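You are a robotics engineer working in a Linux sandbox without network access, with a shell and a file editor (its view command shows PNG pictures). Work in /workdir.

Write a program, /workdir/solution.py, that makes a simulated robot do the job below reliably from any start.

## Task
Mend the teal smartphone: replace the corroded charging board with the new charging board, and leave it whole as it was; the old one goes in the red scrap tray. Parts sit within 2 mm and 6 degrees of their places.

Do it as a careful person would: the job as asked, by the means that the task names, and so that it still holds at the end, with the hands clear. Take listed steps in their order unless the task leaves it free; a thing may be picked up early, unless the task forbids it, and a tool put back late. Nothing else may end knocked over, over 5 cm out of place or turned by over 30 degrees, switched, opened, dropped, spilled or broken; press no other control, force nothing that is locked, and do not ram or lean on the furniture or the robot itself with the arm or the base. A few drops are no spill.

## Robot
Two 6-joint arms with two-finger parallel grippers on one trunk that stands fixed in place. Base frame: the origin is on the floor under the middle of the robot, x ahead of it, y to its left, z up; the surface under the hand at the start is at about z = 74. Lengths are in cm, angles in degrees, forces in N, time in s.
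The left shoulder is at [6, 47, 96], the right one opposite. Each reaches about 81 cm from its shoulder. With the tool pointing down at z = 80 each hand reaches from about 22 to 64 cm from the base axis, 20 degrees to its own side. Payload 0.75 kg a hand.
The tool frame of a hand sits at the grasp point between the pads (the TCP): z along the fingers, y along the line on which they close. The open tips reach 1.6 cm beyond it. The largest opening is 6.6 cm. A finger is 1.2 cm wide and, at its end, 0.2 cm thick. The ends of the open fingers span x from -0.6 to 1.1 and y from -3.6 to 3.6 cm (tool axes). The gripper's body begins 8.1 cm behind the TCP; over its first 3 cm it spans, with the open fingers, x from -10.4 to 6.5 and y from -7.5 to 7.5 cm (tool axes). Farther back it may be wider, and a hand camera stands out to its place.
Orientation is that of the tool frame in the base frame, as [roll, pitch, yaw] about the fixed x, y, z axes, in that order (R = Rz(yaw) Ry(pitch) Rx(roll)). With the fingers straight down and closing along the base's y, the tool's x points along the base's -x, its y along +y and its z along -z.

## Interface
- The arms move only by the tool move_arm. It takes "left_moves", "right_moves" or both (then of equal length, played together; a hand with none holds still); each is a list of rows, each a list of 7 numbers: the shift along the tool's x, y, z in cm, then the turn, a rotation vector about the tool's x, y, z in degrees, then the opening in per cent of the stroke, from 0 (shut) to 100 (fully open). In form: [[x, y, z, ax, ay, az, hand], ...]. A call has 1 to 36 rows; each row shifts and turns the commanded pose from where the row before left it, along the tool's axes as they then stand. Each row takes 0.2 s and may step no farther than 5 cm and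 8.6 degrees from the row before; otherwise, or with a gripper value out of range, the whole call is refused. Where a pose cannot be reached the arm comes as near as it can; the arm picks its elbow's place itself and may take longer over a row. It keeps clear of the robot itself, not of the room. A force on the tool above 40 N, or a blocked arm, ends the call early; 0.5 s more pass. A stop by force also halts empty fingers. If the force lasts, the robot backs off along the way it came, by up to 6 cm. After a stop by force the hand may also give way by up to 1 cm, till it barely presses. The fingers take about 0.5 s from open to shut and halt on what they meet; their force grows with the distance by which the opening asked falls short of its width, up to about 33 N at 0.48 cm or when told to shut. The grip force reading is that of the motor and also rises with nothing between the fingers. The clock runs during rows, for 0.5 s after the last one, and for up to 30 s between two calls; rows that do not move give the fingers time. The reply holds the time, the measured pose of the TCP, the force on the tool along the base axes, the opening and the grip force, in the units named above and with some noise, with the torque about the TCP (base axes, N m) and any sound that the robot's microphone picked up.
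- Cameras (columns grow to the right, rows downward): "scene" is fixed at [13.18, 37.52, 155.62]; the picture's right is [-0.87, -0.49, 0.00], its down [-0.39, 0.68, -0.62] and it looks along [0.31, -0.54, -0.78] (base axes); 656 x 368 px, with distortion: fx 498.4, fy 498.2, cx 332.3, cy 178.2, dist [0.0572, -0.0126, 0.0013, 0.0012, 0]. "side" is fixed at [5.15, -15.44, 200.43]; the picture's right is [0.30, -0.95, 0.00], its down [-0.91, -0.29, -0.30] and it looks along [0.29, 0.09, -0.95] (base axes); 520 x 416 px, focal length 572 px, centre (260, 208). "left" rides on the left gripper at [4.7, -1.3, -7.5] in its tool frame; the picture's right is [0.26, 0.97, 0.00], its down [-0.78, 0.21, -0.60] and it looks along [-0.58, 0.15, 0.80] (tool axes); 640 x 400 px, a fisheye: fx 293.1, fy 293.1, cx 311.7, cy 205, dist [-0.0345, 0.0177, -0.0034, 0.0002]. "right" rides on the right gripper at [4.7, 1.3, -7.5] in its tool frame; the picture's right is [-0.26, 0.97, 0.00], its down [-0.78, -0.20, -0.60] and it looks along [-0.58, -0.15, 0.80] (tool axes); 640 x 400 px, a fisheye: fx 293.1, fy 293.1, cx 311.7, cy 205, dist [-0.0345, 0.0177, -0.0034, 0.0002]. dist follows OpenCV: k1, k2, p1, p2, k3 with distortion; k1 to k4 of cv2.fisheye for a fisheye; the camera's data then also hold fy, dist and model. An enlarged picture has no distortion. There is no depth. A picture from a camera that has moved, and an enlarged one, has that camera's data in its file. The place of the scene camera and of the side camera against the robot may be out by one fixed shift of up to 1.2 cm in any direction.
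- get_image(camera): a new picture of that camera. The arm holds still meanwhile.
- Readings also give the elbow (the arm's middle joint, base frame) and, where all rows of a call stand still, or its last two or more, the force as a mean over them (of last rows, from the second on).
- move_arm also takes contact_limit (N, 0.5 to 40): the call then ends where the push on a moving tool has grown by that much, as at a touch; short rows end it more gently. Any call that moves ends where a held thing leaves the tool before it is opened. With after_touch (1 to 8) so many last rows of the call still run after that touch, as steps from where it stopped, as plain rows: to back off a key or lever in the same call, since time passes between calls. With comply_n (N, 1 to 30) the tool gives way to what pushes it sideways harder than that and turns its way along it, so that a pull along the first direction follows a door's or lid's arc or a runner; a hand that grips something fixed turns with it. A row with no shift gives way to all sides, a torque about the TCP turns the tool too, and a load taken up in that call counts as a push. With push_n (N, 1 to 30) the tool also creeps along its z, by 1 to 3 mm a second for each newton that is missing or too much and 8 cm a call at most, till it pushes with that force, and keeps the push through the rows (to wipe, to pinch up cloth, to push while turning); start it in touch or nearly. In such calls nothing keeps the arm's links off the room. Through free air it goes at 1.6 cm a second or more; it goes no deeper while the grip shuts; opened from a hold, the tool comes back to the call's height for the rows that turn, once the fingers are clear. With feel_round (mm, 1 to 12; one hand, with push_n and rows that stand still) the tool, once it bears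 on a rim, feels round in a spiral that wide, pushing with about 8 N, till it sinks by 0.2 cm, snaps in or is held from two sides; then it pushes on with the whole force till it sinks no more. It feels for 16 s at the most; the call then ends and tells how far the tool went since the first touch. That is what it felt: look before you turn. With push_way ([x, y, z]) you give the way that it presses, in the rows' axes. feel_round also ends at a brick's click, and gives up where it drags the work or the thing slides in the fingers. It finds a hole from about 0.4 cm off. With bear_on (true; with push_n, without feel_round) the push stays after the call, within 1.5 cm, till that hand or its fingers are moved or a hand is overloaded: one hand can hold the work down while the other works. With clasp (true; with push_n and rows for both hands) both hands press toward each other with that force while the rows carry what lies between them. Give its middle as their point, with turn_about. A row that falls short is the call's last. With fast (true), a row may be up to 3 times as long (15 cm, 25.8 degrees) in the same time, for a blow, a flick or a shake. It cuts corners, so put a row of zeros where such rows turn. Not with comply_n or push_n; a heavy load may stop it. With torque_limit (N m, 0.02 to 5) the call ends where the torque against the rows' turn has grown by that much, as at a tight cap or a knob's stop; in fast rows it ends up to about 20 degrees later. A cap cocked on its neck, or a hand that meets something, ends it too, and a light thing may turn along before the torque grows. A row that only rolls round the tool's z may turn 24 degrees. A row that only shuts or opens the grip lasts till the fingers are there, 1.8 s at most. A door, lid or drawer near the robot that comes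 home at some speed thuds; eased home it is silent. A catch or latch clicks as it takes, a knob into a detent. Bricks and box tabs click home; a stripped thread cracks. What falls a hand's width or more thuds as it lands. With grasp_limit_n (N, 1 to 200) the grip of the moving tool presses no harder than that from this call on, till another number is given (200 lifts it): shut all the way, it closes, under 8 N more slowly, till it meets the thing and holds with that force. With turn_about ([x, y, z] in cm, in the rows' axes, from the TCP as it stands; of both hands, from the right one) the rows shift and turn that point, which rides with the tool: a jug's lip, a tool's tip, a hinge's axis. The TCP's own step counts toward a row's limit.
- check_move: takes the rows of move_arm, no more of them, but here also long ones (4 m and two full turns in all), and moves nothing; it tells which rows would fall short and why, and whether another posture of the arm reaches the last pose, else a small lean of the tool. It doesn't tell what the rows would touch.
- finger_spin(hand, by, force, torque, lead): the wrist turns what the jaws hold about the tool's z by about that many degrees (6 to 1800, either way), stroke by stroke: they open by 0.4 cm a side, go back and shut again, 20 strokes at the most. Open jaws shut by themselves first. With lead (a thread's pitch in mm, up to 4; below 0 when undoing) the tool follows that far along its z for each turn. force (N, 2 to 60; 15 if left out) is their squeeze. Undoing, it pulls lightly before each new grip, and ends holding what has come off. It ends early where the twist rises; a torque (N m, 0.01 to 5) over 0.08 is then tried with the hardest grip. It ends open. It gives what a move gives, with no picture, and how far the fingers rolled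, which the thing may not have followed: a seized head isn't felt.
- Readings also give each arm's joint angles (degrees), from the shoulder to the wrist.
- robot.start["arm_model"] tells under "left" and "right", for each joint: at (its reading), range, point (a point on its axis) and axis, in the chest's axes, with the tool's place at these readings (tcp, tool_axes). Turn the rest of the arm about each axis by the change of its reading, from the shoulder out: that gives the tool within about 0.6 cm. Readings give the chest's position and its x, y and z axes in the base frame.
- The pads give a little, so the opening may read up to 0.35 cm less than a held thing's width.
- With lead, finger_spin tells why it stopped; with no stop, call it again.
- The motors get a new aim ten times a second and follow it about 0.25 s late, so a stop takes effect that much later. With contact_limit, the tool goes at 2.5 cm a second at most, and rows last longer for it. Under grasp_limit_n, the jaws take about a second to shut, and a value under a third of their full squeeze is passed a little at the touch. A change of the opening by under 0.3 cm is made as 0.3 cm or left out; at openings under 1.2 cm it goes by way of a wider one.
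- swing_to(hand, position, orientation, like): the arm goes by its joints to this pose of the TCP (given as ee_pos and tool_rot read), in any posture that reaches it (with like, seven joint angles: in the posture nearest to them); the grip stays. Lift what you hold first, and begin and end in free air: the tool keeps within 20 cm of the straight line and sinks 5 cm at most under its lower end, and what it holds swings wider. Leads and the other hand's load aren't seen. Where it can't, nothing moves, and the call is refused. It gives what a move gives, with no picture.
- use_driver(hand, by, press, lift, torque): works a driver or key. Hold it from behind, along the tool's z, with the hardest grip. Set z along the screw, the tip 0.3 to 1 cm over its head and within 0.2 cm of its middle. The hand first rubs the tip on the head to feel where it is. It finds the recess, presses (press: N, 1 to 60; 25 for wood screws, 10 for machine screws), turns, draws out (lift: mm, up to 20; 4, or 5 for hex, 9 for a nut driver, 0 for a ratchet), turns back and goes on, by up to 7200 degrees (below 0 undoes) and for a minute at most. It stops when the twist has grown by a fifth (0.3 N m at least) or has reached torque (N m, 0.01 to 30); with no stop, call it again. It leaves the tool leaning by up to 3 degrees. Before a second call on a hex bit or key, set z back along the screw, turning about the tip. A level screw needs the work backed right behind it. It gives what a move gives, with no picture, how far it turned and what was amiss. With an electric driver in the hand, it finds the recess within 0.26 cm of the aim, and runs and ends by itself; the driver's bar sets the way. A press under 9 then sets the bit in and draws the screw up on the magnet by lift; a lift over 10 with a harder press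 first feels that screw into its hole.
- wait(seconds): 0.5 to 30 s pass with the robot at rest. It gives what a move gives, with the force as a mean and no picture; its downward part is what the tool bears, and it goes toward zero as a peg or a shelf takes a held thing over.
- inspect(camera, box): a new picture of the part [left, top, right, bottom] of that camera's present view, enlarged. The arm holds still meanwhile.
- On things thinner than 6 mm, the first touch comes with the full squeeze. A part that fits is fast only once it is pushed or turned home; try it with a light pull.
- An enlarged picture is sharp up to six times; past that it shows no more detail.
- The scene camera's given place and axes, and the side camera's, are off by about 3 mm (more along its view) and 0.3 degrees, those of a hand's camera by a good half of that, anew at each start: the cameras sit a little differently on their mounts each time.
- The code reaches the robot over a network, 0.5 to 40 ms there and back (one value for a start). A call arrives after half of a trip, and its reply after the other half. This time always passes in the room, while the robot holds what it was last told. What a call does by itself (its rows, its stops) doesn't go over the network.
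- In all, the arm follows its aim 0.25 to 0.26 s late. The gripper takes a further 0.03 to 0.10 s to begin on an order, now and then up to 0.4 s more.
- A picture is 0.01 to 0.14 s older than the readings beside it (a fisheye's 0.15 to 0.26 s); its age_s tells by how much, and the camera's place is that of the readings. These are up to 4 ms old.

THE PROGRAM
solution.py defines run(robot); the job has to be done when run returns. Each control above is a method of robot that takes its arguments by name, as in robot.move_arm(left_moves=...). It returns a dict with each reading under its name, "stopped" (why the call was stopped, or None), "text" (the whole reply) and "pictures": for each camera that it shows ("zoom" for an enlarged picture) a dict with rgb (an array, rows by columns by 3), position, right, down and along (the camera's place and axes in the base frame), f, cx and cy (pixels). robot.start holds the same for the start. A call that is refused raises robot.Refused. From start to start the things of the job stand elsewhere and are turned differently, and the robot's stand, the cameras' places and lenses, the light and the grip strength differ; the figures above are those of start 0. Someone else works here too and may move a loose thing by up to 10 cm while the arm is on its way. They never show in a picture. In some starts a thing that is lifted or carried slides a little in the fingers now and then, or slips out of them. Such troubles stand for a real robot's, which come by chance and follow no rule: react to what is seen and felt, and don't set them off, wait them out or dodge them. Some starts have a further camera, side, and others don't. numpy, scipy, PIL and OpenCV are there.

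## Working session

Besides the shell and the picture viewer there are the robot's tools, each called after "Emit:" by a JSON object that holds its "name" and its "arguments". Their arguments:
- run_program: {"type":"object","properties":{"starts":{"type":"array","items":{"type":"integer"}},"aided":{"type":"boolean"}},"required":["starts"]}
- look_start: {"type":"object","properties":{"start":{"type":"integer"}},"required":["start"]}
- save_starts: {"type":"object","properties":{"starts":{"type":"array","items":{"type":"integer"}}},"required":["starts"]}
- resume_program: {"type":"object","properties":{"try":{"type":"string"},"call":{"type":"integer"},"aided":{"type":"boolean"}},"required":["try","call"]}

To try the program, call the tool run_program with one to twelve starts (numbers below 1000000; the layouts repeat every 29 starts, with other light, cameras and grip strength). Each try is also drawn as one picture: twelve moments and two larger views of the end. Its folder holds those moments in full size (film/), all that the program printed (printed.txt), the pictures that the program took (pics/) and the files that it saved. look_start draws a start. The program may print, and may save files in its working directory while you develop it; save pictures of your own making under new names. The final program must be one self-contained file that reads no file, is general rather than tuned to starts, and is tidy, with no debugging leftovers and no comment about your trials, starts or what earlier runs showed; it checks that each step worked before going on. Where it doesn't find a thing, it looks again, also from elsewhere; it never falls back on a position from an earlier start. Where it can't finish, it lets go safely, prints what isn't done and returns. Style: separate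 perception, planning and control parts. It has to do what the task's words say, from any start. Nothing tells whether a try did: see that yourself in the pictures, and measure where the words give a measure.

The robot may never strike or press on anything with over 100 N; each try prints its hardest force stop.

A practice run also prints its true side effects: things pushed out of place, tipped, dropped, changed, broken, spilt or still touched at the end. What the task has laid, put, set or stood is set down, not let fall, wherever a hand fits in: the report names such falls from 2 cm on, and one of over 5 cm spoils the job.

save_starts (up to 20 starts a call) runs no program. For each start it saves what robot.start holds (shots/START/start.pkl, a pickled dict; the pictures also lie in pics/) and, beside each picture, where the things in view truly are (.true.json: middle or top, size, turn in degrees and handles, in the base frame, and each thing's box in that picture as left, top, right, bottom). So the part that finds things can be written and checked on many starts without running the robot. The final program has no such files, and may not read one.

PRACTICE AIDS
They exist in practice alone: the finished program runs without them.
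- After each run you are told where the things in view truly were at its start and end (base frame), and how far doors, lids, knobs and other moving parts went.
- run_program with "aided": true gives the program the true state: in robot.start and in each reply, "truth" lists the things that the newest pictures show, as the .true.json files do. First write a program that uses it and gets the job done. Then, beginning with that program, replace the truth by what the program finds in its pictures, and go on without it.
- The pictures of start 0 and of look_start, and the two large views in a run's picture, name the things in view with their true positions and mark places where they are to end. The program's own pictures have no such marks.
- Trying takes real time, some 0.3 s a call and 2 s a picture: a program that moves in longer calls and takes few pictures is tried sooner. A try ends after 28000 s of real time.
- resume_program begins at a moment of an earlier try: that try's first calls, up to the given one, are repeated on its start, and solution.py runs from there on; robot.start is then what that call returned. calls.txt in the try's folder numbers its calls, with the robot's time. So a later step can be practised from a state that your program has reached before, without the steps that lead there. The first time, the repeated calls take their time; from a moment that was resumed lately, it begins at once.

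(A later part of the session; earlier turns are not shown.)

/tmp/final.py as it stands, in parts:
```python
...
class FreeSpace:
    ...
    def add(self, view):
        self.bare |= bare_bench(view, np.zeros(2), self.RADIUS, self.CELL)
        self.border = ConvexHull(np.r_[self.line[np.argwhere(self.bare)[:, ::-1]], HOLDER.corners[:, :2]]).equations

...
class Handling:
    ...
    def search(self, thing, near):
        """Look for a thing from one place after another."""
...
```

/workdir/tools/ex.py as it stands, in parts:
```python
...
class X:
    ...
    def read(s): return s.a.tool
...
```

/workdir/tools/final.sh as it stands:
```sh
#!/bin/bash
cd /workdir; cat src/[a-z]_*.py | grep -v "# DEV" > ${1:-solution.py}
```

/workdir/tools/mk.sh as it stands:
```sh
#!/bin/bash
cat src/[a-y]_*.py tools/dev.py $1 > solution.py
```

```bash
cd /workdir; cat src/k_handling.py tools/dev.py tools/lg.sh tools/pv.py tools/sub.py
```

```text
class Handling:
    """Looking for things, and taking, setting down, seating and pressing one part."""

    def __init__(self, robot):
        self.robot, self.bench, self.space = robot, Bench(), FreeSpace()
        self.arms, self.hands, self.active = [Arm(robot, side) for side in ("right", "left")], [], None

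    # ---- getting about

    def cruise(self, part=None):
        """The height of the finger tips at which they, and a part in them, pass over everything."""
        top = max(apply(thing.pose, thing.corners())[:, 2].max() for thing in self.bench.known() if thing is not part)
        if part and part.hand:
            return top + 0.9 + part.hand.tip[2, 3] - apply(part.pose, part.corners())[:, 2].min()
        return top + 1.5

    def retire(self, hand):
        """Take an empty hand up and to its own side, out of the other's way."""
        if self.bench.held_by(hand) is None:
            hand.rise(max(0.0, 8 - hand.tip[2, 3]), pace=2.0)
            hand.arm.stand_aside()

    def use(self, hand):
        if self.active not in (None, hand):
            self.retire(self.active)
        self.active = hand
        if not hand.oriented:
            self.orient(hand)

    # ---- looking

    def orient(self, hand):
        """Find how a hand's camera sits and, where it can, the holder; gives the views that showed the holder."""
        bench, views = self.bench, []
        hand.arm.opening = 100.0
        body = Body([solid for thing in [bench.holder, *bench.phone()] for solid in thing.body.solids])
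        shoulder = apply(hand.base, hand.arm.chain.shoulder)
        heading = np.degrees(np.arctan2(-shoulder[1], -shoulder[0]))
        for back, height, yaw in ((5, 14, 0), (15, 9, 0), (12, 14, heading), (18, 7, heading), (8, 18, -heading / 2)):
            hand.travel(vantage(hand, turn([0, 0, yaw]) @ [-back, 0, 0], height, attitude(yaw)), height)
            if hand.clarity < 0.86:
                hand.calibrate()
            view = hand.look()
            for place in likely_places(view, body, 0.0, np.zeros(2), 8, count=2, yaws=range(-12, 13, 4)):
                hand.correct(place)
                view.pose = hand.camera
                if bench.anchor(hand, view, 1.2):
                    views.append(view)
                    break
                hand.correct(inverse(place))
                view.pose = hand.camera
            if views and hand.clarity >= 0.86:
                break
        hand.oriented = True
        return views

    def search(self, thing, near):
        """Look for a thing from one place after another, and more closely at what may be it."""
        bench, thing.lost, thing.seated = self.bench, True, False
        load = bench.held_by(self.active)
        hands = [self.active] + [hand for hand in self.hands if hand is not self.active and not load]
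        height, lean = (self.cruise(load), load.lean) if load else (7.0, 0)
        best = 0.42, None
        for hand, tip, middle in lookouts(hands, self.space, near, height, lean):
            self.use(hand)
            hand.arm.opening = 0.0 if load else 100.0
            hand.travel(tip, min(height, 6))
            view = hand.look()
            if np.linalg.norm(tip[:2, 3]) < 14:
                bench.anchor(hand, view, 0.7)
            for score, place in bench.identify(hand, view, thing, bench.guesses(view, thing, middle, 15))[:3]:
                if score > 0.15 and best[0] < 0.62:
                    closer = bench.rate(hand, hand.look(apply(place, thing.corners(1.0))), thing, place)
                    log("search", thing.name, tip, score, closer[0], apply(closer[1], thing.body.middle), yaw_of(closer[1]), tilt_of(closer[1]))  # DEV
                    best = best_of([best, closer])
            if best[0] >= 0.62:
                break
        if best[1] is None:
            raise Trouble(f"the {thing.name} is not to be seen")
        thing.place, thing.lost = best[1], False
        truth()  # DEV

    def phone_view(self, hand, point=None):
        """A picture of the part of the phone round a point or the fingers, by which the hand's pose is corrected."""
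        middle = np.clip(hand.tip[:3, 3] if point is None else point, [-4, -1, 0.5], [2, 1, 0.5])
        view = hand.look([middle + (x, y, 0) for x in (-4.2, 4.2) for y in (-4.6, 4.6)])
        if not self.bench.anchor(hand, view, 0.3 if hand.tip[2, 3] < 2.5 else 0.7):
            raise Trouble("the holder is not to be seen")
        return view

    def watch(self, hand, part, reach):
        """Look at a part under the fingers; it may be off by reach."""
        bench = self.bench
        if part.over_holder:
            view = self.phone_view(hand)
            found = part.seated and part.presses or bench.measure(hand, view, part, 0.4 * reach, 5 * reach, 0.1 * reach, 1.5 * reach)
            found = found or part.seated or reach < 0.5
        else:
            view = hand.look(apply(part.place, part.corners(reach + 0.2)))
            found = bench.measure(hand, view, part, reach, 10 * reach, 0.4 * reach, 1.5 * reach, close_up=True)
            log("resembles", part.name, bench.resembles(hand, view, part))  # DEV
            found = found and (reach < 0.5 or bench.resembles(hand, view, part) > 0.25)
        if not found:
            part.lost = True
            raise Trouble(f"the {part.name} is not where it was")

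    def spot_is_clear(self, hand, part, place):
        """Look, from beside it, whether the bench is still bare where a held part is to go."""
        outline = footprint(part, place, 0.2)
        tip = place @ inverse(part.in_hand)
        tip[2, 3] = self.cruise(part)
        hand.travel(sidelong(hand, part, tip, outline, self.space), tip[2, 3])
        points, marked = marks_on_bench(hand.look(), sum(self.bench.surroundings(hand), []), outline.mean(0), 9)
        inside = Delaunay(outline).find_simplex(points[:, :2]) >= 0
        log("spot check", part.name, int(inside.sum()), int((marked & inside).sum()), int(marked.sum()))  # DEV
        if (marked & inside).sum() < 8:
            return True
        self.space.block(points[marked])
        return False

    # ---- handling one part

    def pick(self, part, hand, grip, lean, play):
        self.use(hand)
        part.grip, part.lean = grip, lean
        hand.arm.opening = min(100.0, 100 * (grip.width + play) / STROKE)
        clear = part.body.high[2] - grip.point[2] + 0.4
        hand.travel(raised(part.place @ part.hold, clear + 2.2), self.cruise())
        self.watch(hand, part, 1.0)
        hand.go(raised(part.place @ part.hold, clear + 0.2), pace=1.0)
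        for _ in range(2):
            self.approach(hand, part, clear, 0.15)
            if np.abs(self.grip_error(hand, part)[:2]).max() < 0.13:
                break
        grip.misses += 1
        if part.over_holder:
            self.reach_in(hand, part)
        else:
            self.stand_by(hand, part, play)
        hand.grip(0, part.squeeze)
        log("grip", lean, part.grips.index(grip), play, self.grip_error(hand, part), hand)  # DEV
        if not self.grips(hand, part):
            self.adjust_grip(hand, part)
            raise Trouble(f"the fingers did not close on the {part.name}")
        for other in part.grips:
            other.misses = 0
        taken = step_of(inverse(part.place @ part.hold) @ hand.tip) * [1, 0, 1, 0, 1, 0]
        part.hand, part.in_hand, part.seated = hand, inverse(part.hold @ nudge(taken)), False
        start = hand.tip
        for height, pace in ((0.45, 0.15), (1.0, 0.2), (2.0, 0.35), (3.0, 0.5), (4.0, 0.5)):
            hand.go(raised(start, height), pace, learn=0.0)
            log("lift", height, hand.tip[:3, 3] - start[:3, 3])  # DEV
            if hand.tip[2, 3] - start[2, 3] > 0.6:
                return self.check_grip(part)
        raise Trouble(f"the {part.name} does not come loose")

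    def grips(self, hand, part):
        return abs(hand.arm.gap - (part.grip.width - 0.1)) < 0.2

    def check_grip(self, part):
        if not self.grips(part.hand, part):
            raise Trouble(f"the {part.name} slipped out of the fingers")

    def adjust_grip(self, hand, part):
        """After a grip that closed on something else, aim a little higher; after one that missed, a little lower."""
        if part.seated:
            part.grip.point[2] += 0.05 * np.sign(hand.arm.gap - part.grip.width)
        hand.grip(max(part.grip.width, hand.arm.gap) + 0.5)

    def grip_error(self, hand, part):
        """How far the finger tips are from their place on a part: along them, across them and downward."""
        level = inverse(part.grip.hold(0))
        return (level @ inverse(part.place) @ hand.tip - level @ part.hold)[:3, 3]

    def approach(self, hand, part, height, upright):
        points = [(0, sign * part.grip.width / 2, 0) for sign in (-1, 1)]
        hand.settle(raised(part.place @ part.hold, height), points, 0.12, upright, tries=3)
        self.watch(hand, part, 0.3)
        log("pick", part.name, height, self.grip_error(hand, part), hand)  # DEV

    def reach_in(self, hand, part):
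        """Bring the open fingers to a part in the phone, by sight."""
        for _ in range(4):
            self.approach(hand, part, 0.0, 0.06)
            if (np.abs(self.grip_error(hand, part)) < [0.2, 0.2, 0.08]).all():
                return

    def stand_by(self, hand, part, play):
        """Stand the open fingers down on either side of a part, which tells just how low it lies."""
        def above_sole(height):
            return raised(part.place @ part.hold, part.sole - part.grip.point[2] + height)

        for attempt in range(4):
            if attempt:
                hand.rise(0.4, pace=0.2)
            hand.settle(above_sole(0.3), [(0, 0, 0)], min(0.15, play / 6), 0.2, 3)
            hand.touch()
            sole = apply(part.place, [*part.grip.point[:2], part.sole])
            rise = hand.lowest - sole[2]
            log("touch", rise, hand)  # DEV
            if rise > 0.3:
                hand.rise(0.5, pace=0.2)
                break
            if rise > -0.3:
                sight = sole - hand.camera[:3, 3]
                part.move(pose(sight * rise / sight[2]))
            if part.step or rise <= -0.3:
                hand.settle(above_sole(part.step), [(0, 0, 0)], 0.2, 0.08)
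            else:
                hand.ease()
            self.bench.measure(hand, hand.look(apply(part.place, part.corners(0.5))), part, 0.3, 3, 0.01, 0.5)
            log("eased", hand.lowest - sole[2] - rise, self.grip_error(hand, part), hand)  # DEV
            if (np.abs(self.grip_error(hand, part)[:2]) < np.array([0.25, 0.45]) + 0.05 * attempt).all():
                return
        raise Trouble(f"the fingers do not come down beside the {part.name}")

    def let_go(self, hand, part, play):
        part.place, part.hand = part.pose, None
        hand.grip(part.grip.width + play)

    def tip_for(self, part, place, tilt=0.0):
        """The pose of the finger tips that puts a held part at a pose, or stands it there on its edge by a tilt."""
        tip = place @ inverse(part.in_hand) @ pose(rotation=turn([0, -tilt, 0]))
        level, tilted = (apply(where, part.corners())[:, 2].min() for where in (place, tip @ part.in_hand))
        return raised(tip, level - tilted)

    def set_down(self, part, place, tilt=0.0):
        """Set a held part down at a pose; False if it meets something above that."""
        hand, tip = part.hand, self.tip_for(part, place, tilt)
        hand.travel(raised(tip, 1.2), self.cruise(part))
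        self.check_grip(part)
        hand.step(raised(tip, 0.25), learn=0.0)
        hand.touch()
        rise = hand.tip[2, 3] - tip[2, 3]
        log("set", part.name, rise, hand)  # DEV
        if rise > 0.55:
            hand.rise(1.5, pace=0.4)
            return False
        hand.correct(pose([0, 0, rise]))
        hand.ease()
        self.let_go(hand, part, 1.2)
        part.place = pose((part.middle - apply(place, part.body.middle)) * [1, 1, 0]) @ place
        hand.rise(0.8, pace=0.3)
        hand.rise(2.4, rest=2)
        self.watch(hand, part, 0.7)
        log("lies", part.name, part.middle, yaw_of(part.place), tilt_of(part.place))  # DEV
        return True

    def seat_errors(self, part):
        """How far the lower corners of a part are from where they sit in the phone."""
        return apply(inverse(self.bench.frame.place) @ part.pose, part.base()) - part.base()

    def check_slide(self, part):
        """See from close up whether a narrow part has slid along the fingers, which a wider picture does not tell."""
        hand, before = part.hand, part.in_hand
        if not part.wide:
            self.bench.measure(hand, hand.look(apply(part.pose, part.corners(0.7))), part, 0.5, 5, 0.3, 1.0, close_up=True)
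            slide = (apply(part.in_hand, part.body.middle) - apply(before, part.body.middle))[2]
            log("slide", slide)  # DEV
            if abs(slide) < 0.15:
                part.in_hand = before

    def seat(self, part):
        """Line a held part up just above its seat, and let it go."""
        bench, hand = self.bench, part.hand
        hand.travel(raised(bench.frame.place @ inverse(part.in_hand), part.hover + 1.2), self.cruise(part))
        self.check_slide(part)
        for attempt in range(14):
            self.check_grip(part)
            view = self.phone_view(hand)
            if not any(bench.measure(hand, view, part, reach, 10 * reach, 0.1 * reach, 3 * reach)
                       for reach in ((0.4, 1.0) if attempt == 0 else (0.2, 0.5, 1.0))):
                raise Trouble(f"the {part.name} is not to be seen in the fingers")
            errors = self.seat_errors(part)
            off, above = np.linalg.norm(errors[:, :2], axis=1).max(), errors[:, 2].mean() - part.hover
            log("seat", part.name, errors.mean(0), off, step_of(inverse(part.hold) @ inverse(part.in_hand)))  # DEV
            if off < 0.06 + 0.004 * attempt and above < 0.12:
                break
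            height = part.hover + (0.4 if attempt == 0 else 0.0)
            hand.settle(raised(bench.frame.place, height) @ inverse(part.in_hand), apply(part.in_hand, part.base()),
                        0.15 if attempt == 0 else 0.05, 0.1, tries=2 if attempt == 0 else 5)
        else:
            raise Trouble(f"the {part.name} cannot be lined up with its seat")
        hand.relax()
        self.let_go(hand, part, part.play)
        hand.rise(0.6, pace=0.2)

    def locate(self, hand, part):
        """Find from two sides just how a part lies on the phone or the holder; False if it is not to be seen there."""
        bench, guess, sights, views = self.bench, part.place, [], []
        hand.arm.opening = 100.0
        for tip in side_views(hand, part.middle):
            hand.travel(tip, 2.6)
            view = self.phone_view(hand, part.middle)
            if any(bench.measure(hand, view, part, reach, 12 * reach, 0.3 * reach, 6 * reach) for reach in (0.4, 1.2)):
                sights.append((view.pose[:3, 3], part.middle))
                views.append((view, bench.surroundings(hand, [part])))
            log("side", yaw_of(tip), len(sights), part.middle - apply(guess, part.body.middle), yaw_of(part.place), tilt_of(part.place))  # DEV
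            if len(sights) == 2:
                part.move(pose(meeting_point(sights) - part.middle))
                level = part.place
                for view, surroundings in views:
                    pivot = part.place @ pose(part.body.middle)
                    part.move(fit(view, [(part.body, part.place)], *surroundings, pivot, [0.01, 0.01, 0.01, 6, 6, 3], 0.22).motion)
                if tilt_of(part.place) < 3:
                    part.place = pose(part.middle, yaw=yaw_of(level)) @ pose(-part.body.middle)
                return True
        return False

    def is_seated(self, hand, part, slack):
        """Draw the hand back and look whether a part lies in its seat, or loose on its catch, within the slack."""
        hand.rise(max(0.0, 2.6 - hand.tip[2, 3]))
        part.place, part.seated = self.bench.frame.place.copy(), False
        part.lost = not self.locate(hand, part)
        errors = self.seat_errors(part)
        off, above = np.linalg.norm(errors[:, :2], axis=1).max(), errors[:, 2].mean() - (0.12 if part.presses else 0.0)
        log("check", part.name, not part.lost, errors.mean(0), off, tilt_of(part.place))  # DEV
        truth()  # DEV
        part.seated = not part.lost and off < slack + 0.07 and above < slack
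        if part.seated:
            part.place = self.bench.frame.place.copy()
        return part.seated

    def press(self, hand, part, point):
        """Push on a point of a part with the shut finger tips, till it snaps home."""
        top = self.bench.frame.place @ pose(point)
        lean = easiest_lean(hand, lambda lean: [top @ pose(rotation=attitude(0, lean))])[0]
        slant = np.sin(np.radians(lean))
        spot = top @ pose([0.3 * np.sign(slant), 0, 0.5 * abs(slant)], attitude(0, lean))
        hand.arm.opening, snaps = 0.0, hand.arm.snaps
        hand.travel(raised(spot, 1.5), self.cruise())
        hand.grip(0)
        self.phone_view(hand)
        hand.settle(raised(spot, 0.5), [(0, 0, 0)], 0.1, 0.15)
        hand.touch()
        log("press", lean, hand.tip[:3, 3] - spot[:3, 3], hand)  # DEV
        if hand.arm.snaps == snaps:
            hand.bear(32)
        log("pressed", hand.tip[:3, 3] - spot[:3, 3])  # DEV
        hand.rise(0.8, pace=0.3)
import pickle,json,os,time,traceback
np.set_printoptions(precision=2,suppress=True,linewidth=220)
DEV={'n':0,'pic':0,'fits':[],'calls':[],'truth':{},'origin':None}
def P(*a):
    with open('out.txt','a') as f: print(*a,file=f)
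def log(*a):
    out=[]
    for x in a:
        if isinstance(x,Hand):
            T=x.tip;x=f"| {x.side[0]} tip {T[:3,3]} F {x.arm.force.round(0)} gap {x.arm.gap} off {(x.arm.chain.solve(x.arm.aim,x.arm.joints)-x.arm.joints)[1:3].round(1)}"
        elif isinstance(x,np.ndarray) and x.shape==(4,4): x=f"{x[:3,3]} yaw {yaw_of(x):.1f}"
        elif isinstance(x,float): x=round(x,2)
        out.append(x)
    P(DEV['n'],*out)
class Spy:
    def __init__(s,robot): s.r=robot; s.start=robot.start; s.Refused=robot.Refused
    def __getattr__(s,n):
        def f(**k):
            r=getattr(s.r,n)(**k); DEV['n']+=1; DEV['pic']+=len(r.get('pictures') or {})>0
            DEV['calls'].append((n,k,{a:b for a,b in r.items() if a!='pictures'}))
            for t in r.get('truth',[]): DEV['truth'][t['name']]=(DEV['n'],t)
            x=[l for l in r['text'].split('\n') if l.startswith(('heard','stopped','felt'))]
            if x or r.get('stopped'): P(DEV['n'],'  !!',x,r.get('stopped'))
            return r
        return f
def _names(L):
    g={id(v):k for k,v in globals().items() if isinstance(v,Body)};g.update({id(FINGERS[k]):k for k in(-1,1)})
    return [(g.get(id(b),'?'),p.copy()) for b,p in L]
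_fit=fit
def fit(view,movers,others,vague,pivot,spread,reach=0.3,twist=0.0):
    t=time.process_time();r=_fit(view,movers,others,vague,pivot,spread,reach,twist)
    m=_names(movers);d=step_of(inverse(pivot)@r.motion@pivot)
    DEV['fits'].append(dict(call=DEV['n'],pose=view.pose.copy(),movers=m,others=_names(others),vague=_names(vague),pivot=pivot.copy(),spread=spread,reach=reach,twist=twist,motion=r.motion,support=r.support,count=r.count))
    if reach<0.75 and r.support<0.62 and DEV['n']>4: P(DEV['n'],f'    fit#{len(DEV["fits"])-1}',m[0][0],f'r{reach:.1f} {r.support:.2f}/{r.count}',d[:3],d[3:].round(1),f'{time.process_time()-t:.1f}s')
    return r
_follow=Arm.follow
def follow(self,path,rest=0,learn=0.5,**o):
    q,off=self.joints.copy(),self.offset.copy();_follow(self,path,rest,learn,**o)
    DEV.setdefault('moves',[]).append(dict(n=DEV['n'],side=self.side,q=q,path=np.array(path),got=self.joints.copy(),off=off,aim=self.chain.solve(self.aim,self.joints),rest=rest,learn=learn,F=self.force,z=self.tool[2,3],hr=np.linalg.norm((apply(self.tool,self.chain.wrist)-self.chain.shoulder)[:2])))
Arm.follow=follow
class Pk(pickle.Pickler):
    def persistent_id(s,o):
        if isinstance(o,Spy): return 'ROBOT'
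        if isinstance(o,Body): return _names([(o,np.eye(4))])[0][0]
        if isinstance(o,type) and o.__name__ in('Repair','Bench','Hand','Arm','Chain','View','Thing','Part','FreeSpace'): return o.__name__
class Upk(pickle.Unpickler):
    def persistent_load(s,k): return s.robot if k=='ROBOT' else globals()[k]
SHORT={'white battery':'battery','square loudspeaker':'spk','charging coil':'coil','amber link cable':'cable','connector guard':'guard','corroded charging board':'old','teal back cover':'cover','new charging board':'new','smartphone frame':'frame','red scrap tray':'tray'}
SEEN={}
def truth():
    o=[]
    for n,(c,t) in DEV['truth'].items():
        if n in SHORT and c>=DEV['n']-1:
            if DEV['origin'] is None and n=='smartphone frame': DEV['origin']=np.array([*t['centre'][:2],75.4])
            if DEV['origin'] is not None: 
                x=f"{SHORT[n]} {','.join('%g'%v for v in (np.array(t['centre'])-DEV['origin']).round(1)+0)} y{t['yaw']+90:.0f} t{t['tilt']} z{t['foot_top_z'][0]-75.4:.1f}"
                if SEEN.get(n)!=x: o.append(x)
                SEEN[n]=x
    if o: P('   T',' | '.join(o))
def run(robot):
    cfg=json.load(open('/workdir/dev.json'));robot=Spy(robot);first=0
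    if cfg.get('resume') and robot.start['time_s']>1:
        u=Upk(open('/workdir/runs/'+cfg['resume'],'rb'));u.robot=robot;job,first,DEV['n'],DEV['origin']=u.load()
        fresh=Bench()
        for a,b in zip(job.bench.things,fresh.things):
            for k,v in b.__dict__.items():
                if k not in('place','hand','in_hand','seated','lost','lean') or k not in a.__dict__: a.__dict__[k]=v
        for k,v in Repair(robot).__dict__.items(): job.__dict__.setdefault(k,v)
        for h in job.hands:
            if not hasattr(h.arm,"snaps"): h.arm.snaps=0;h.arm.offset=h.arm.offset+[0,0.6,0,0,0,0]
    else: job=Repair(robot)
    t0=time.time()
    try:
        for i,(name,step,args) in enumerate(job.steps()):
            if i<first: continue
            if i>=cfg.get('stop',99): break
            Pk(open(f's{i}.pkl','wb')).dump((job,i,DEV['n'],DEV['origin']))
            P('=====',i,name,'call',DEV['n'],f'real {time.time()-t0:.0f} cpu {time.process_time():.0f}')
            job.attempt(step,*args) if hasattr(job,'attempt') else step(*args)
            truth()
        Pk(open(f's{i}.pkl' if i>=cfg.get('stop',99) else 'end.pkl','wb')).dump((job,i,DEV['n'],DEV['origin']))
        P('END call',DEV['n'],f'real {time.time()-t0:.0f}')
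        if hasattr(job,'finish') and 'stop' not in cfg: job.finish()
    except Exception as e:
        P('FAILED',traceback.format_exc()[-900:]);print('FAILED',repr(e));truth()
        if hasattr(job,'finish') and 'stop' not in cfg: job.finish()
    finally:
        pickle.dump(DEV,open('dev.pkl','wb'))
#!/bin/bash
# lg.sh RUN FROMSTEP [TOSTEP] : log of the steps
awk -v a="$2" -v b="${3:-99}" '/^=====/{on=($2>=a && $2<=b)} on' /workdir/runs/$1/out.txt | grep -v "^ *File\|~~~\|^    [a-z]\|Traceback\|^$" | sed 's/  */ /g;s/\[ /[/g;s/ \]/]/g' | cut -c1-${W:-190}
"""pv.py RUN call[:fit] ... : pictures of calls, with the overlay of a fit"""
exec(open('/workdir/tools/dv.py').read())
def pics(d):
    D=pickle.load(open(d+'/dev.pkl','rb'));n0=D['n']-len(D['calls'])
    cs=[n0+i+1 for i,c in enumerate(D['calls']) if c[0] in('inspect','get_image')]
    fs=[f for f in sorted(glob.glob(d+'/pics/*.png'),key=lambda f:int(os.path.basename(f).split('_')[0])) if not os.path.basename(f).startswith('000_')]
    return D,dict(zip(cs,fs[len(fs)-len(cs):]))
def body(n): return FINGERS[n] if n in(-1,1) else globals()[n]
def replay(D,F,k):
    f=D['fits'][k];v=View(load(F[f['call']]));v.pose=f['pose'];L=lambda key:[(body(n),p) for n,p in f[key] if n!='?']
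    return v,f,L('movers'),L('others'),L('vague')
def drawn(v,mv,ot,vg,M,gain=1.3):
    c=inverse(v.pose);sc=[(b,c@M@p) for b,p in mv]+[(b,c@p) for b,p in ot+vg]
    return overlay(v,sc,range(len(mv)),vague=list(range(len(mv)+len(ot),len(sc))),gain=gain)
if __name__=='__main__' and len(sys.argv)>2:
    d='/workdir/runs/'+sys.argv[1];D,F=pics(d);ims=[]
    for a in sys.argv[2:]:
        if a[0]=='f':
            v,f,mv,ot,vg=replay(D,F,int(a[1:]));im=drawn(v,mv,ot,vg,f['motion']);a+=' c%d'%f['call']
        else: im=(255*(cv2.imread(F[int(a)])/255.)**(1/1.3)).astype(np.uint8)
        cv2.putText(im,a,(5,22),0,0.8,(0,255,255),2);ims.append(im)
    n=len(ims);w=600 if n<7 else 450;c=min(n,3) if n<7 else 4
    ims=[cv2.resize(i,(w,int(w*i.shape[0]/i.shape[1])),interpolation=cv2.INTER_AREA) for i in ims];h=max(i.shape[0] for i in ims)
    ims=[np.pad(i,((0,h-i.shape[0]),(0,0),(0,0))) for i in ims];ims+=[ims[0]*0]*(-n%c)
    cv2.imwrite('/workdir/view/a.png',np.concatenate([np.concatenate(ims[i:i+c],1) for i in range(0,len(ims),c)],0))
def sub(f,a,b):
    s=open('/workdir/src/'+f).read(); assert s.count(a)==1,(f,s.count(a),a); open('/workdir/src/'+f,'w').write(s.replace(a,b))
def between(f,a,b,new):
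    s=open('/workdir/src/'+f).read(); i=s.index(a); j=s.index(b,i+1) if b else len(s); open('/workdir/src/'+f,'w').write(s[:i]+new+s[j:])
```

```bash
cd /workdir; sed -i "s/'Thing','Part','FreeSpace'/'Thing','Part','Grip','FreeSpace'/" tools/dev.py
cat > tools/names.py <<'E'
"""poor man's pyflakes: undefined globals, unused module names, unknown attribute names"""
import ast,sys,builtins,symtable,re
src=open(sys.argv[1]).read();tree=ast.parse(src)
top=symtable.symtable(src,'x','exec')
defined={s.get_name() for s in top.get_symbols() if s.is_assigned() or s.is_imported() or s.is_namespace()}|set(dir(builtins))
used=set()
def walk(t):
    for s in t.get_symbols():
        if s.is_referenced() and (s.is_global() or t is top):
            used.add(s.get_name())
            if s.get_name() not in defined: print('undefined',s.get_name(),'in',t.get_name())
        if t.get_type()=='function' and s.is_local() and not s.is_referenced() and not s.get_name().startswith(('_','.')) and s.get_name() not in('self',) and not any(s.get_name() in [x.get_name() for x in c.get_symbols()] for c in t.get_children()): print('unused local',s.get_name(),'in',t.get_name())
    for c in t.get_children(): walk(c)
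walk(top)
print('unused globals',[n for n in defined-set(dir(builtins))-used])
for c in ast.walk(tree):
    if isinstance(c,ast.ClassDef):
        for f in c.body:
            if isinstance(f,ast.FunctionDef) and not f.name.startswith('__') and not re.search(r'\.'+f.name+r'\b',src): print('unused method',c.name,f.name)
st={n.attr for n in ast.walk(tree) if isinstance(n,ast.Attribute) and isinstance(n.ctx,ast.Store)}
ld={n.attr for n in ast.walk(tree) if isinstance(n,ast.Attribute) and isinstance(n.ctx,ast.Load)}
print('attrs never read',st-ld)
print('long lines',sum(len(l)>130 for l in src.split('\n')),'max',max(len(l) for l in src.split('\n')))
E
tools/final.sh /tmp/final.py; python3 tools/names.py /tmp/final.py; tools/mk.sh; python3 -c "import solution"; ls runs | tail -5
```

```text
unused local z0 in wall
unused local z1 in wall
unused local colour in wall
unused local options in wall
unused local inner in wall
unused local count in bare_bench
unused local play in cover
unused local height in __init__
unused local grips in __init__
unused local movers in surroundings
unused local thing in ground
unused local hand in identify
unused local view in identify
unused local thing in identify
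unused local lean in lambda
unused local part in without
unused local middle in phone_view
unused local guess in locate
unused local part in press
unused local trouble in attempt
unused globals ['run', 'finger', 'STOP_GREY']
attrs never read set()
long lines 4 max 133
029_start2
029_start20
029_start6
029_start9
030_start9
```

Emit:
{"name": "run_program", "arguments": {"starts": [14,2,13,20,15,12], "aided": true}}

```text
start 14: the program ran to its end; ended at 531 s after 459 calls; force stops 0; side effects: none; picture: runs/031_start14/film.png
truly, at the start (base frame, cm): new charging board middle [38.0, 18.0, 75.3], turned -90.0 degrees; smartphone frame middle [43.8, 5.5, 76.0], turned -90.0 degrees; teal back cover middle [43.8, 5.5, 76.3], turned -90.0 degrees; scrap top [48.5, 19.5, 74.4], turned -90.0 degrees; display module middle [40.5, -21.2, 75.3], turned -90.0 degrees; earpiece capsule middle [40.5, -27.3, 75.3], turned -90.0 degrees; round loudspeaker middle [51.0, -21.2, 75.4], turned -90.0 degrees; white torch lamp middle [40.5, -32.0, 75.4], turned -90.0 degrees; red scrap tray middle [48.5, 19.5, 75.1], turned -90.0 degrees; grey chassis middle [53.0, -29.0, 75.7], turned -90.0 degrees; rubber keypad middle [40.5, -38.0, 75.4], turned -90.0 degrees; smartphone leaflet middle [71.1, 0.5, 87.3], turned -92.0 degrees; front housing middle [53.0, -38.0, 75.6], turned -90.0 degrees
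truly, at the end (base frame, cm): new charging board middle [38.8, 5.5, 75.9], turned -90.0 degrees; white battery middle [42.9, 5.5, 76.0], turned -90.0 degrees; square loudspeaker middle [38.8, 7.1, 76.2], turned -89.0 degrees; charging coil middle [43.0, 5.5, 76.2], turned -90.0 degrees; smartphone frame middle [43.8, 5.5, 76.0], turned -90.0 degrees; amber link cable middle [42.8, 4.7, 75.9], turned -89.0 degrees; connector guard middle [38.8, 5.0, 76.4], turned -91.0 degrees; teal back cover middle [43.8, 5.5, 76.3], turned -90.0 degrees; corroded charging board middle [48.4, 19.7, 74.6], turned -90.0 degrees; scrap top [48.5, 19.5, 74.4], turned -90.0 degrees; rubber keypad middle [40.5, -38.0, 75.4], turned -90.0 degrees; white torch lamp middle [40.5, -32.0, 75.4], turned -90.0 degrees; earpiece capsule middle [40.5, -27.3, 75.3], turned -90.0 degrees; display module middle [40.5, -21.2, 75.3], turned -90.0 degrees; front housing middle [53.0, -38.0, 75.6], turned -90.0 degrees; grey chassis middle [53.0, -29.0, 75.7], turned -90.0 degrees

start 2: the program ran to its end; ended at 763 s after 656 calls; force stops 0; side effects: none; picture: runs/031_start2/film.png
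truly, at the start (base frame, cm): new charging board middle [38.0, 13.0, 75.3], turned -90.0 degrees; smartphone frame middle [43.8, 0.5, 76.0], turned -90.0 degrees; teal back cover middle [43.8, 0.5, 76.3], turned -90.0 degrees; scrap top [48.5, 14.5, 74.4], turned -90.0 degrees; display module middle [40.5, -26.2, 75.3], turned -90.0 degrees; red scrap tray middle [48.5, 14.5, 75.1], turned -90.0 degrees; earpiece capsule middle [40.5, -32.3, 75.3], turned -90.0 degrees; round loudspeaker middle [51.0, -26.2, 75.4], turned -90.0 degrees; white torch lamp middle [40.5, -37.0, 75.4], turned -90.0 degrees; grey chassis middle [53.0, -34.0, 75.7], turned -90.0 degrees; rubber keypad middle [40.5, -43.0, 75.4], turned -90.0 degrees; smartphone leaflet middle [72.2, -1.3, 87.3], turned -91.0 degrees
truly, at the end (base frame, cm): new charging board middle [38.8, 0.5, 75.9], turned -90.0 degrees; white battery middle [42.9, 0.5, 76.0], turned -90.0 degrees; square loudspeaker middle [38.8, 2.1, 76.2], turned -90.0 degrees; charging coil middle [43.0, 0.5, 76.2], turned -90.0 degrees; smartphone frame middle [43.8, 0.5, 76.0], turned -90.0 degrees; amber link cable middle [42.8, -0.3, 75.9], turned -90.0 degrees; connector guard middle [38.8, 0.0, 76.4], turned -89.0 degrees; teal back cover middle [43.8, 0.5, 76.3], turned -90.0 degrees; corroded charging board middle [48.5, 14.5, 74.6], turned -90.0 degrees; scrap top [48.5, 14.5, 74.4], turned -90.0 degrees; white torch lamp middle [40.5, -37.0, 75.4], turned -90.0 degrees; earpiece capsule middle [40.5, -32.3, 75.3], turned -90.0 degrees; rubber keypad middle [40.5, -43.0, 75.4], turned -90.0 degrees; display module middle [40.5, -26.2, 75.3], turned -90.0 degrees; grey chassis middle [53.0, -34.0, 75.7], turned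 -90.0 degrees; round loudspeaker middle [51.0, -26.2, 75.4], turned -90.0 degrees

start 13: the program ran to its end; ended at 552 s after 478 calls; force stops 1, the hardest at 40 N; side effects: none; picture: runs/031_start13/film.png
truly, at the start (base frame, cm): new charging board middle [38.0, 13.0, 75.3], turned -90.0 degrees; smartphone frame middle [43.8, 0.5, 76.0], turned -90.0 degrees; teal back cover middle [43.8, 0.5, 76.3], turned -90.0 degrees; scrap top [28.0, 9.1, 74.4], turned 33.0 degrees; display module middle [40.5, -26.2, 75.3], turned -90.0 degrees; red scrap tray middle [28.0, 9.1, 75.1], turned 33.0 degrees; earpiece capsule middle [40.5, -32.3, 75.3], turned -90.0 degrees; round loudspeaker middle [51.0, -26.2, 75.4], turned -90.0 degrees; white torch lamp middle [40.5, -37.0, 75.4], turned -90.0 degrees; grey chassis middle [53.0, -34.0, 75.7], turned -90.0 degrees; rubber keypad middle [40.5, -43.0, 75.4], turned -90.0 degrees; smartphone leaflet middle [71.2, -6.0, 87.3], turned -84.0 degrees; front housing middle [53.0, -43.0, 75.6], turned -90.0 degrees
truly, at the end (base frame, cm): new charging board middle [38.8, 0.5, 75.9], turned -90.0 degrees; white battery middle [42.9, 0.5, 76.0], turned -90.0 degrees; square loudspeaker middle [38.8, 2.1, 76.2], turned -90.0 degrees; charging coil middle [43.0, 0.5, 76.2], turned -90.0 degrees; smartphone frame middle [43.8, 0.5, 76.0], turned -90.0 degrees; amber link cable middle [42.8, -0.3, 75.9], turned -91.0 degrees; teal back cover middle [43.8, 0.5, 76.3], turned -90.0 degrees; corroded charging board middle [28.0, 9.2, 74.6], turned -120.0 degrees; scrap top [28.0, 9.1, 74.4], turned 33.0 degrees; white torch lamp middle [40.5, -37.0, 75.4], turned -90.0 degrees; rubber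 keypad middle [40.5, -43.0, 75.4], turned -90.0 degrees; earpiece capsule middle [40.5, -32.3, 75.3], turned -90.0 degrees; display module middle [40.5, -26.2, 75.3], turned -90.0 degrees; grey chassis middle [53.0, -34.0, 75.7], turned -90.0 degrees; front housing middle [53.0, -43.0, 75.6], turned -90.0 degrees; round loudspeaker middle [51.0, -26.2, 75.4], turned -90.0 degrees

start 20: the program ran to its end; ended at 763 s after 686 calls; force stops 0; side effects: none; picture: runs/031_start20/film.png
truly, at the start (base frame, cm): new charging board middle [48.0, -2.0, 75.3], turned -90.0 degrees; smartphone frame middle [53.8, -14.5, 76.0], turned -90.0 degrees; teal back cover middle [53.8, -14.5, 76.3], turned -90.0 degrees; scrap top [57.2, -2.6, 74.4], turned 174.0 degrees; display module middle [50.5, -41.2, 75.3], turned -90.0 degrees; earpiece capsule middle [50.5, -47.3, 75.3], turned -90.0 degrees; round loudspeaker middle [61.0, -41.2, 75.4], turned -90.0 degrees; red scrap tray middle [57.2, -2.6, 75.1], turned 174.0 degrees; grey chassis middle [63.0, -49.0, 75.7], turned -90.0 degrees; rubber keypad middle [50.5, -58.0, 75.4], turned -90.0 degrees
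truly, at the end (base frame, cm): new charging board middle [48.8, -14.5, 75.9], turned -90.0 degrees; smartphone frame middle [53.8, -14.5, 76.0], turned -90.0 degrees; teal back cover middle [53.8, -14.5, 76.3], turned -89.0 degrees; corroded charging board middle [55.4, -1.1, 74.6], turned -30.0 degrees; scrap top [57.3, -2.5, 74.4], turned 174.0 degrees; display module middle [50.5, -41.2, 75.3], turned -90.0 degrees; earpiece capsule middle [50.5, -47.3, 75.3], turned -90.0 degrees; white torch lamp middle [50.5, -52.0, 75.4], turned -90.0 degrees; rubber keypad middle [50.5, -58.0, 75.4], turned -90.0 degrees; round loudspeaker middle [61.0, -41.2, 75.4], turned -90.0 degrees; grey chassis middle [63.0, -49.0, 75.7], turned -90.0 degrees; front housing middle [63.0, -58.0, 75.6], turned -90.0 degrees

start 15: the program ran to its end; ended at 512 s after 464 calls; force stops 0; side effects: none; picture: runs/031_start15/film.png
truly, at the start (base frame, cm): new charging board middle [43.0, 3.0, 75.3], turned -90.0 degrees; smartphone frame middle [48.8, -9.5, 76.0], turned -90.0 degrees; teal back cover middle [48.8, -9.5, 76.3], turned -90.0 degrees; scrap top [34.7, 3.1, 74.4], turned -91.0 degrees; red scrap tray middle [34.7, 3.1, 75.1], turned -91.0 degrees; display module middle [45.5, -36.2, 75.3], turned -90.0 degrees; earpiece capsule middle [45.5, -42.3, 75.3], turned -90.0 degrees
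truly, at the end (base frame, cm): new charging board middle [43.8, -9.5, 75.9], turned -90.0 degrees; smartphone frame middle [48.8, -9.5, 76.0], turned -90.0 degrees; teal back cover middle [48.8, -9.5, 76.3], turned -90.0 degrees; corroded charging board middle [35.8, 5.0, 74.6], turned -86.0 degrees; scrap top [34.8, 3.3, 74.4], turned -91.0 degrees; display module middle [45.5, -36.2, 75.3], turned -90.0 degrees; earpiece capsule middle [45.5, -42.3, 75.3], turned -90.0 degrees; white torch lamp middle [45.5, -47.0, 75.4], turned -90.0 degrees; rubber keypad middle [45.5, -53.0, 75.4], turned -90.0 degrees; round loudspeaker middle [56.0, -36.2, 75.4], turned -90.0 degrees; grey chassis middle [58.0, -44.0, 75.7], turned -90.0 degrees; front housing middle [58.0, -53.0, 75.6], turned -90.0 degrees; red scrap tray middle [34.8, 3.3, 75.1], turned -91.0 degrees; smartphone leaflet middle [74.7, -17.3, 87.3], turned -81.0 degrees

start 12: the program ran to its end; ended at 550 s after 487 calls; force stops 0; side effects: none; picture: runs/031_start12/film.png
truly, at the start (base frame, cm): new charging board middle [43.0, 18.0, 75.3], turned -90.0 degrees; smartphone frame middle [48.8, 5.5, 76.0], turned -90.0 degrees; teal back cover middle [48.8, 5.5, 76.3], turned -90.0 degrees; scrap top [53.5, 19.5, 74.4], turned -90.0 degrees; display module middle [45.5, -21.2, 75.3], turned -90.0 degrees; red scrap tray middle [53.5, 19.5, 75.1], turned -90.0 degrees; earpiece capsule middle [45.5, -27.3, 75.3], turned -90.0 degrees; white torch lamp middle [45.5, -32.0, 75.4], turned -90.0 degrees; round loudspeaker middle [56.0, -21.2, 75.4], turned -90.0 degrees
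truly, at the end (base frame, cm): new charging board middle [43.8, 5.5, 75.9], turned -90.0 degrees; white battery middle [47.9, 5.5, 76.0], turned -90.0 degrees; square loudspeaker middle [43.8, 7.1, 76.2], turned -90.0 degrees; charging coil middle [48.0, 5.6, 76.2], turned -90.0 degrees; smartphone frame middle [48.8, 5.5, 76.0], turned -90.0 degrees; amber link cable middle [47.8, 4.7, 75.9], turned -90.0 degrees; connector guard middle [43.8, 5.0, 76.4], turned -90.0 degrees; teal back cover middle [48.8, 5.5, 76.3], turned -90.0 degrees; corroded charging board middle [53.7, 19.3, 74.6], turned -89.0 degrees; scrap top [53.6, 19.5, 74.4], turned -90.0 degrees; rubber keypad middle [45.5, -38.0, 75.4], turned -90.0 degrees; white torch lamp middle [45.5, -32.0, 75.4], turned -90.0 degrees; earpiece capsule middle [45.5, -27.3, 75.3], turned -90.0 degrees; display module middle [45.5, -21.2, 75.3], turned -90.0 degrees; front housing middle [58.0, -38.0, 75.6], turned -90.0 degrees; grey chassis middle [58.0, -29.0, 75.7], turned -90.0 degrees
```

```bash
cd /workdir; for s in 14 2 13 20 15 12; do echo "== $s"; cat runs/031_start$s/printed.txt | tail -3; grep -n "TROUBLE\|FAILED\|END\|search\|!!" runs/031_start$s/out.txt | cut -c1-200; done
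```

```text
== 14
19:30   !! ['heard: pop'] None
42:80   !! ['heard: pop'] None
82:153   !! ['heard: pop'] None
140:265   !! ['heard: snap'] None
208:377   !! ['heard: snap'] None
255:455   !! ['heard: snap'] None
259:END call 456 real 815
== 2
17:27   !! ['heard: pop'] None
41:80   !! ['heard: pop'] None
88:161   !! ['heard: pop'] None
151:288   !! ['heard: snap'] None
223:423   !! ['heard: snap'] None
245:460 TROUBLE the charging coil did not drop into its seat
252:476 TROUBLE the fingers did not close on the charging coil
270:485 TROUBLE the charging coil is not where it was
271:490 search charging coil [-3.  4.  7.] yaw 180.0 0.69 0.77 [-0.71 -4.46  0.1 ] -0.1 27.54
339:607 TROUBLE the back cover did not drop into its seat
368:652   !! ['heard: snap'] None
372:END call 653 real 1191
== 13
16:19   !! ['heard: pop'] None
40:72   !! ['heard: pop'] None
82:155   !! ['heard: pop'] None
84:156   !! ['heard: snap'] None
86:157   !! ['stopped in row 2 (left hand): the force on the tool passed its limit at 40 N (the readings are from after the stop); the commanded pose is now the measured one'] stopped in row 2 (left h
87:157 TROUBLE the left arm stopped: stopped in row 2 (left hand): the force on the tool passed its limit at 40 N (the readings are from after the stop); the commanded pose is now the measured one
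88:158   !! ['heard: pop'] None
142:270   !! ['heard: snap'] None
207:391   !! ['heard: snap'] None
259:474   !! ['heard: snap'] None
263:END call 475 real 875
== 20
17:24   !! ['heard: pop'] None
42:81   !! ['heard: pop'] None
89:157   !! ['heard: pop'] None
154:275 TROUBLE the link cable did not drop into its seat
159:290 TROUBLE the fingers did not close on the link cable
179:325 TROUBLE the link cable did not drop into its seat
183:335 TROUBLE the fingers did not close on the link cable
205:386   !! ['heard: snap'] None
277:545 TROUBLE the connector guard cannot be lined up with its seat
294:593   !! ['heard: snap'] None
343:682   !! ['heard: snap'] None
347:END call 683 real 1259
== 15
17:26   !! ['heard: pop'] None
41:79   !! ['heard: pop'] None
81:149   !! ['heard: pop'] None
142:280   !! ['heard: snap'] None
205:388   !! ['heard: snap'] None
251:460   !! ['heard: snap'] None
255:END call 461 real 822
== 12
17:23   !! ['heard: pop'] None
38:73   !! ['heard: pop'] None
77:153   !! ['heard: pop'] None
138:279   !! ['heard: snap'] None
204:403   !! ['heard: snap'] None
256:483   !! ['heard: snap'] None
260:END call 484 real 855
```

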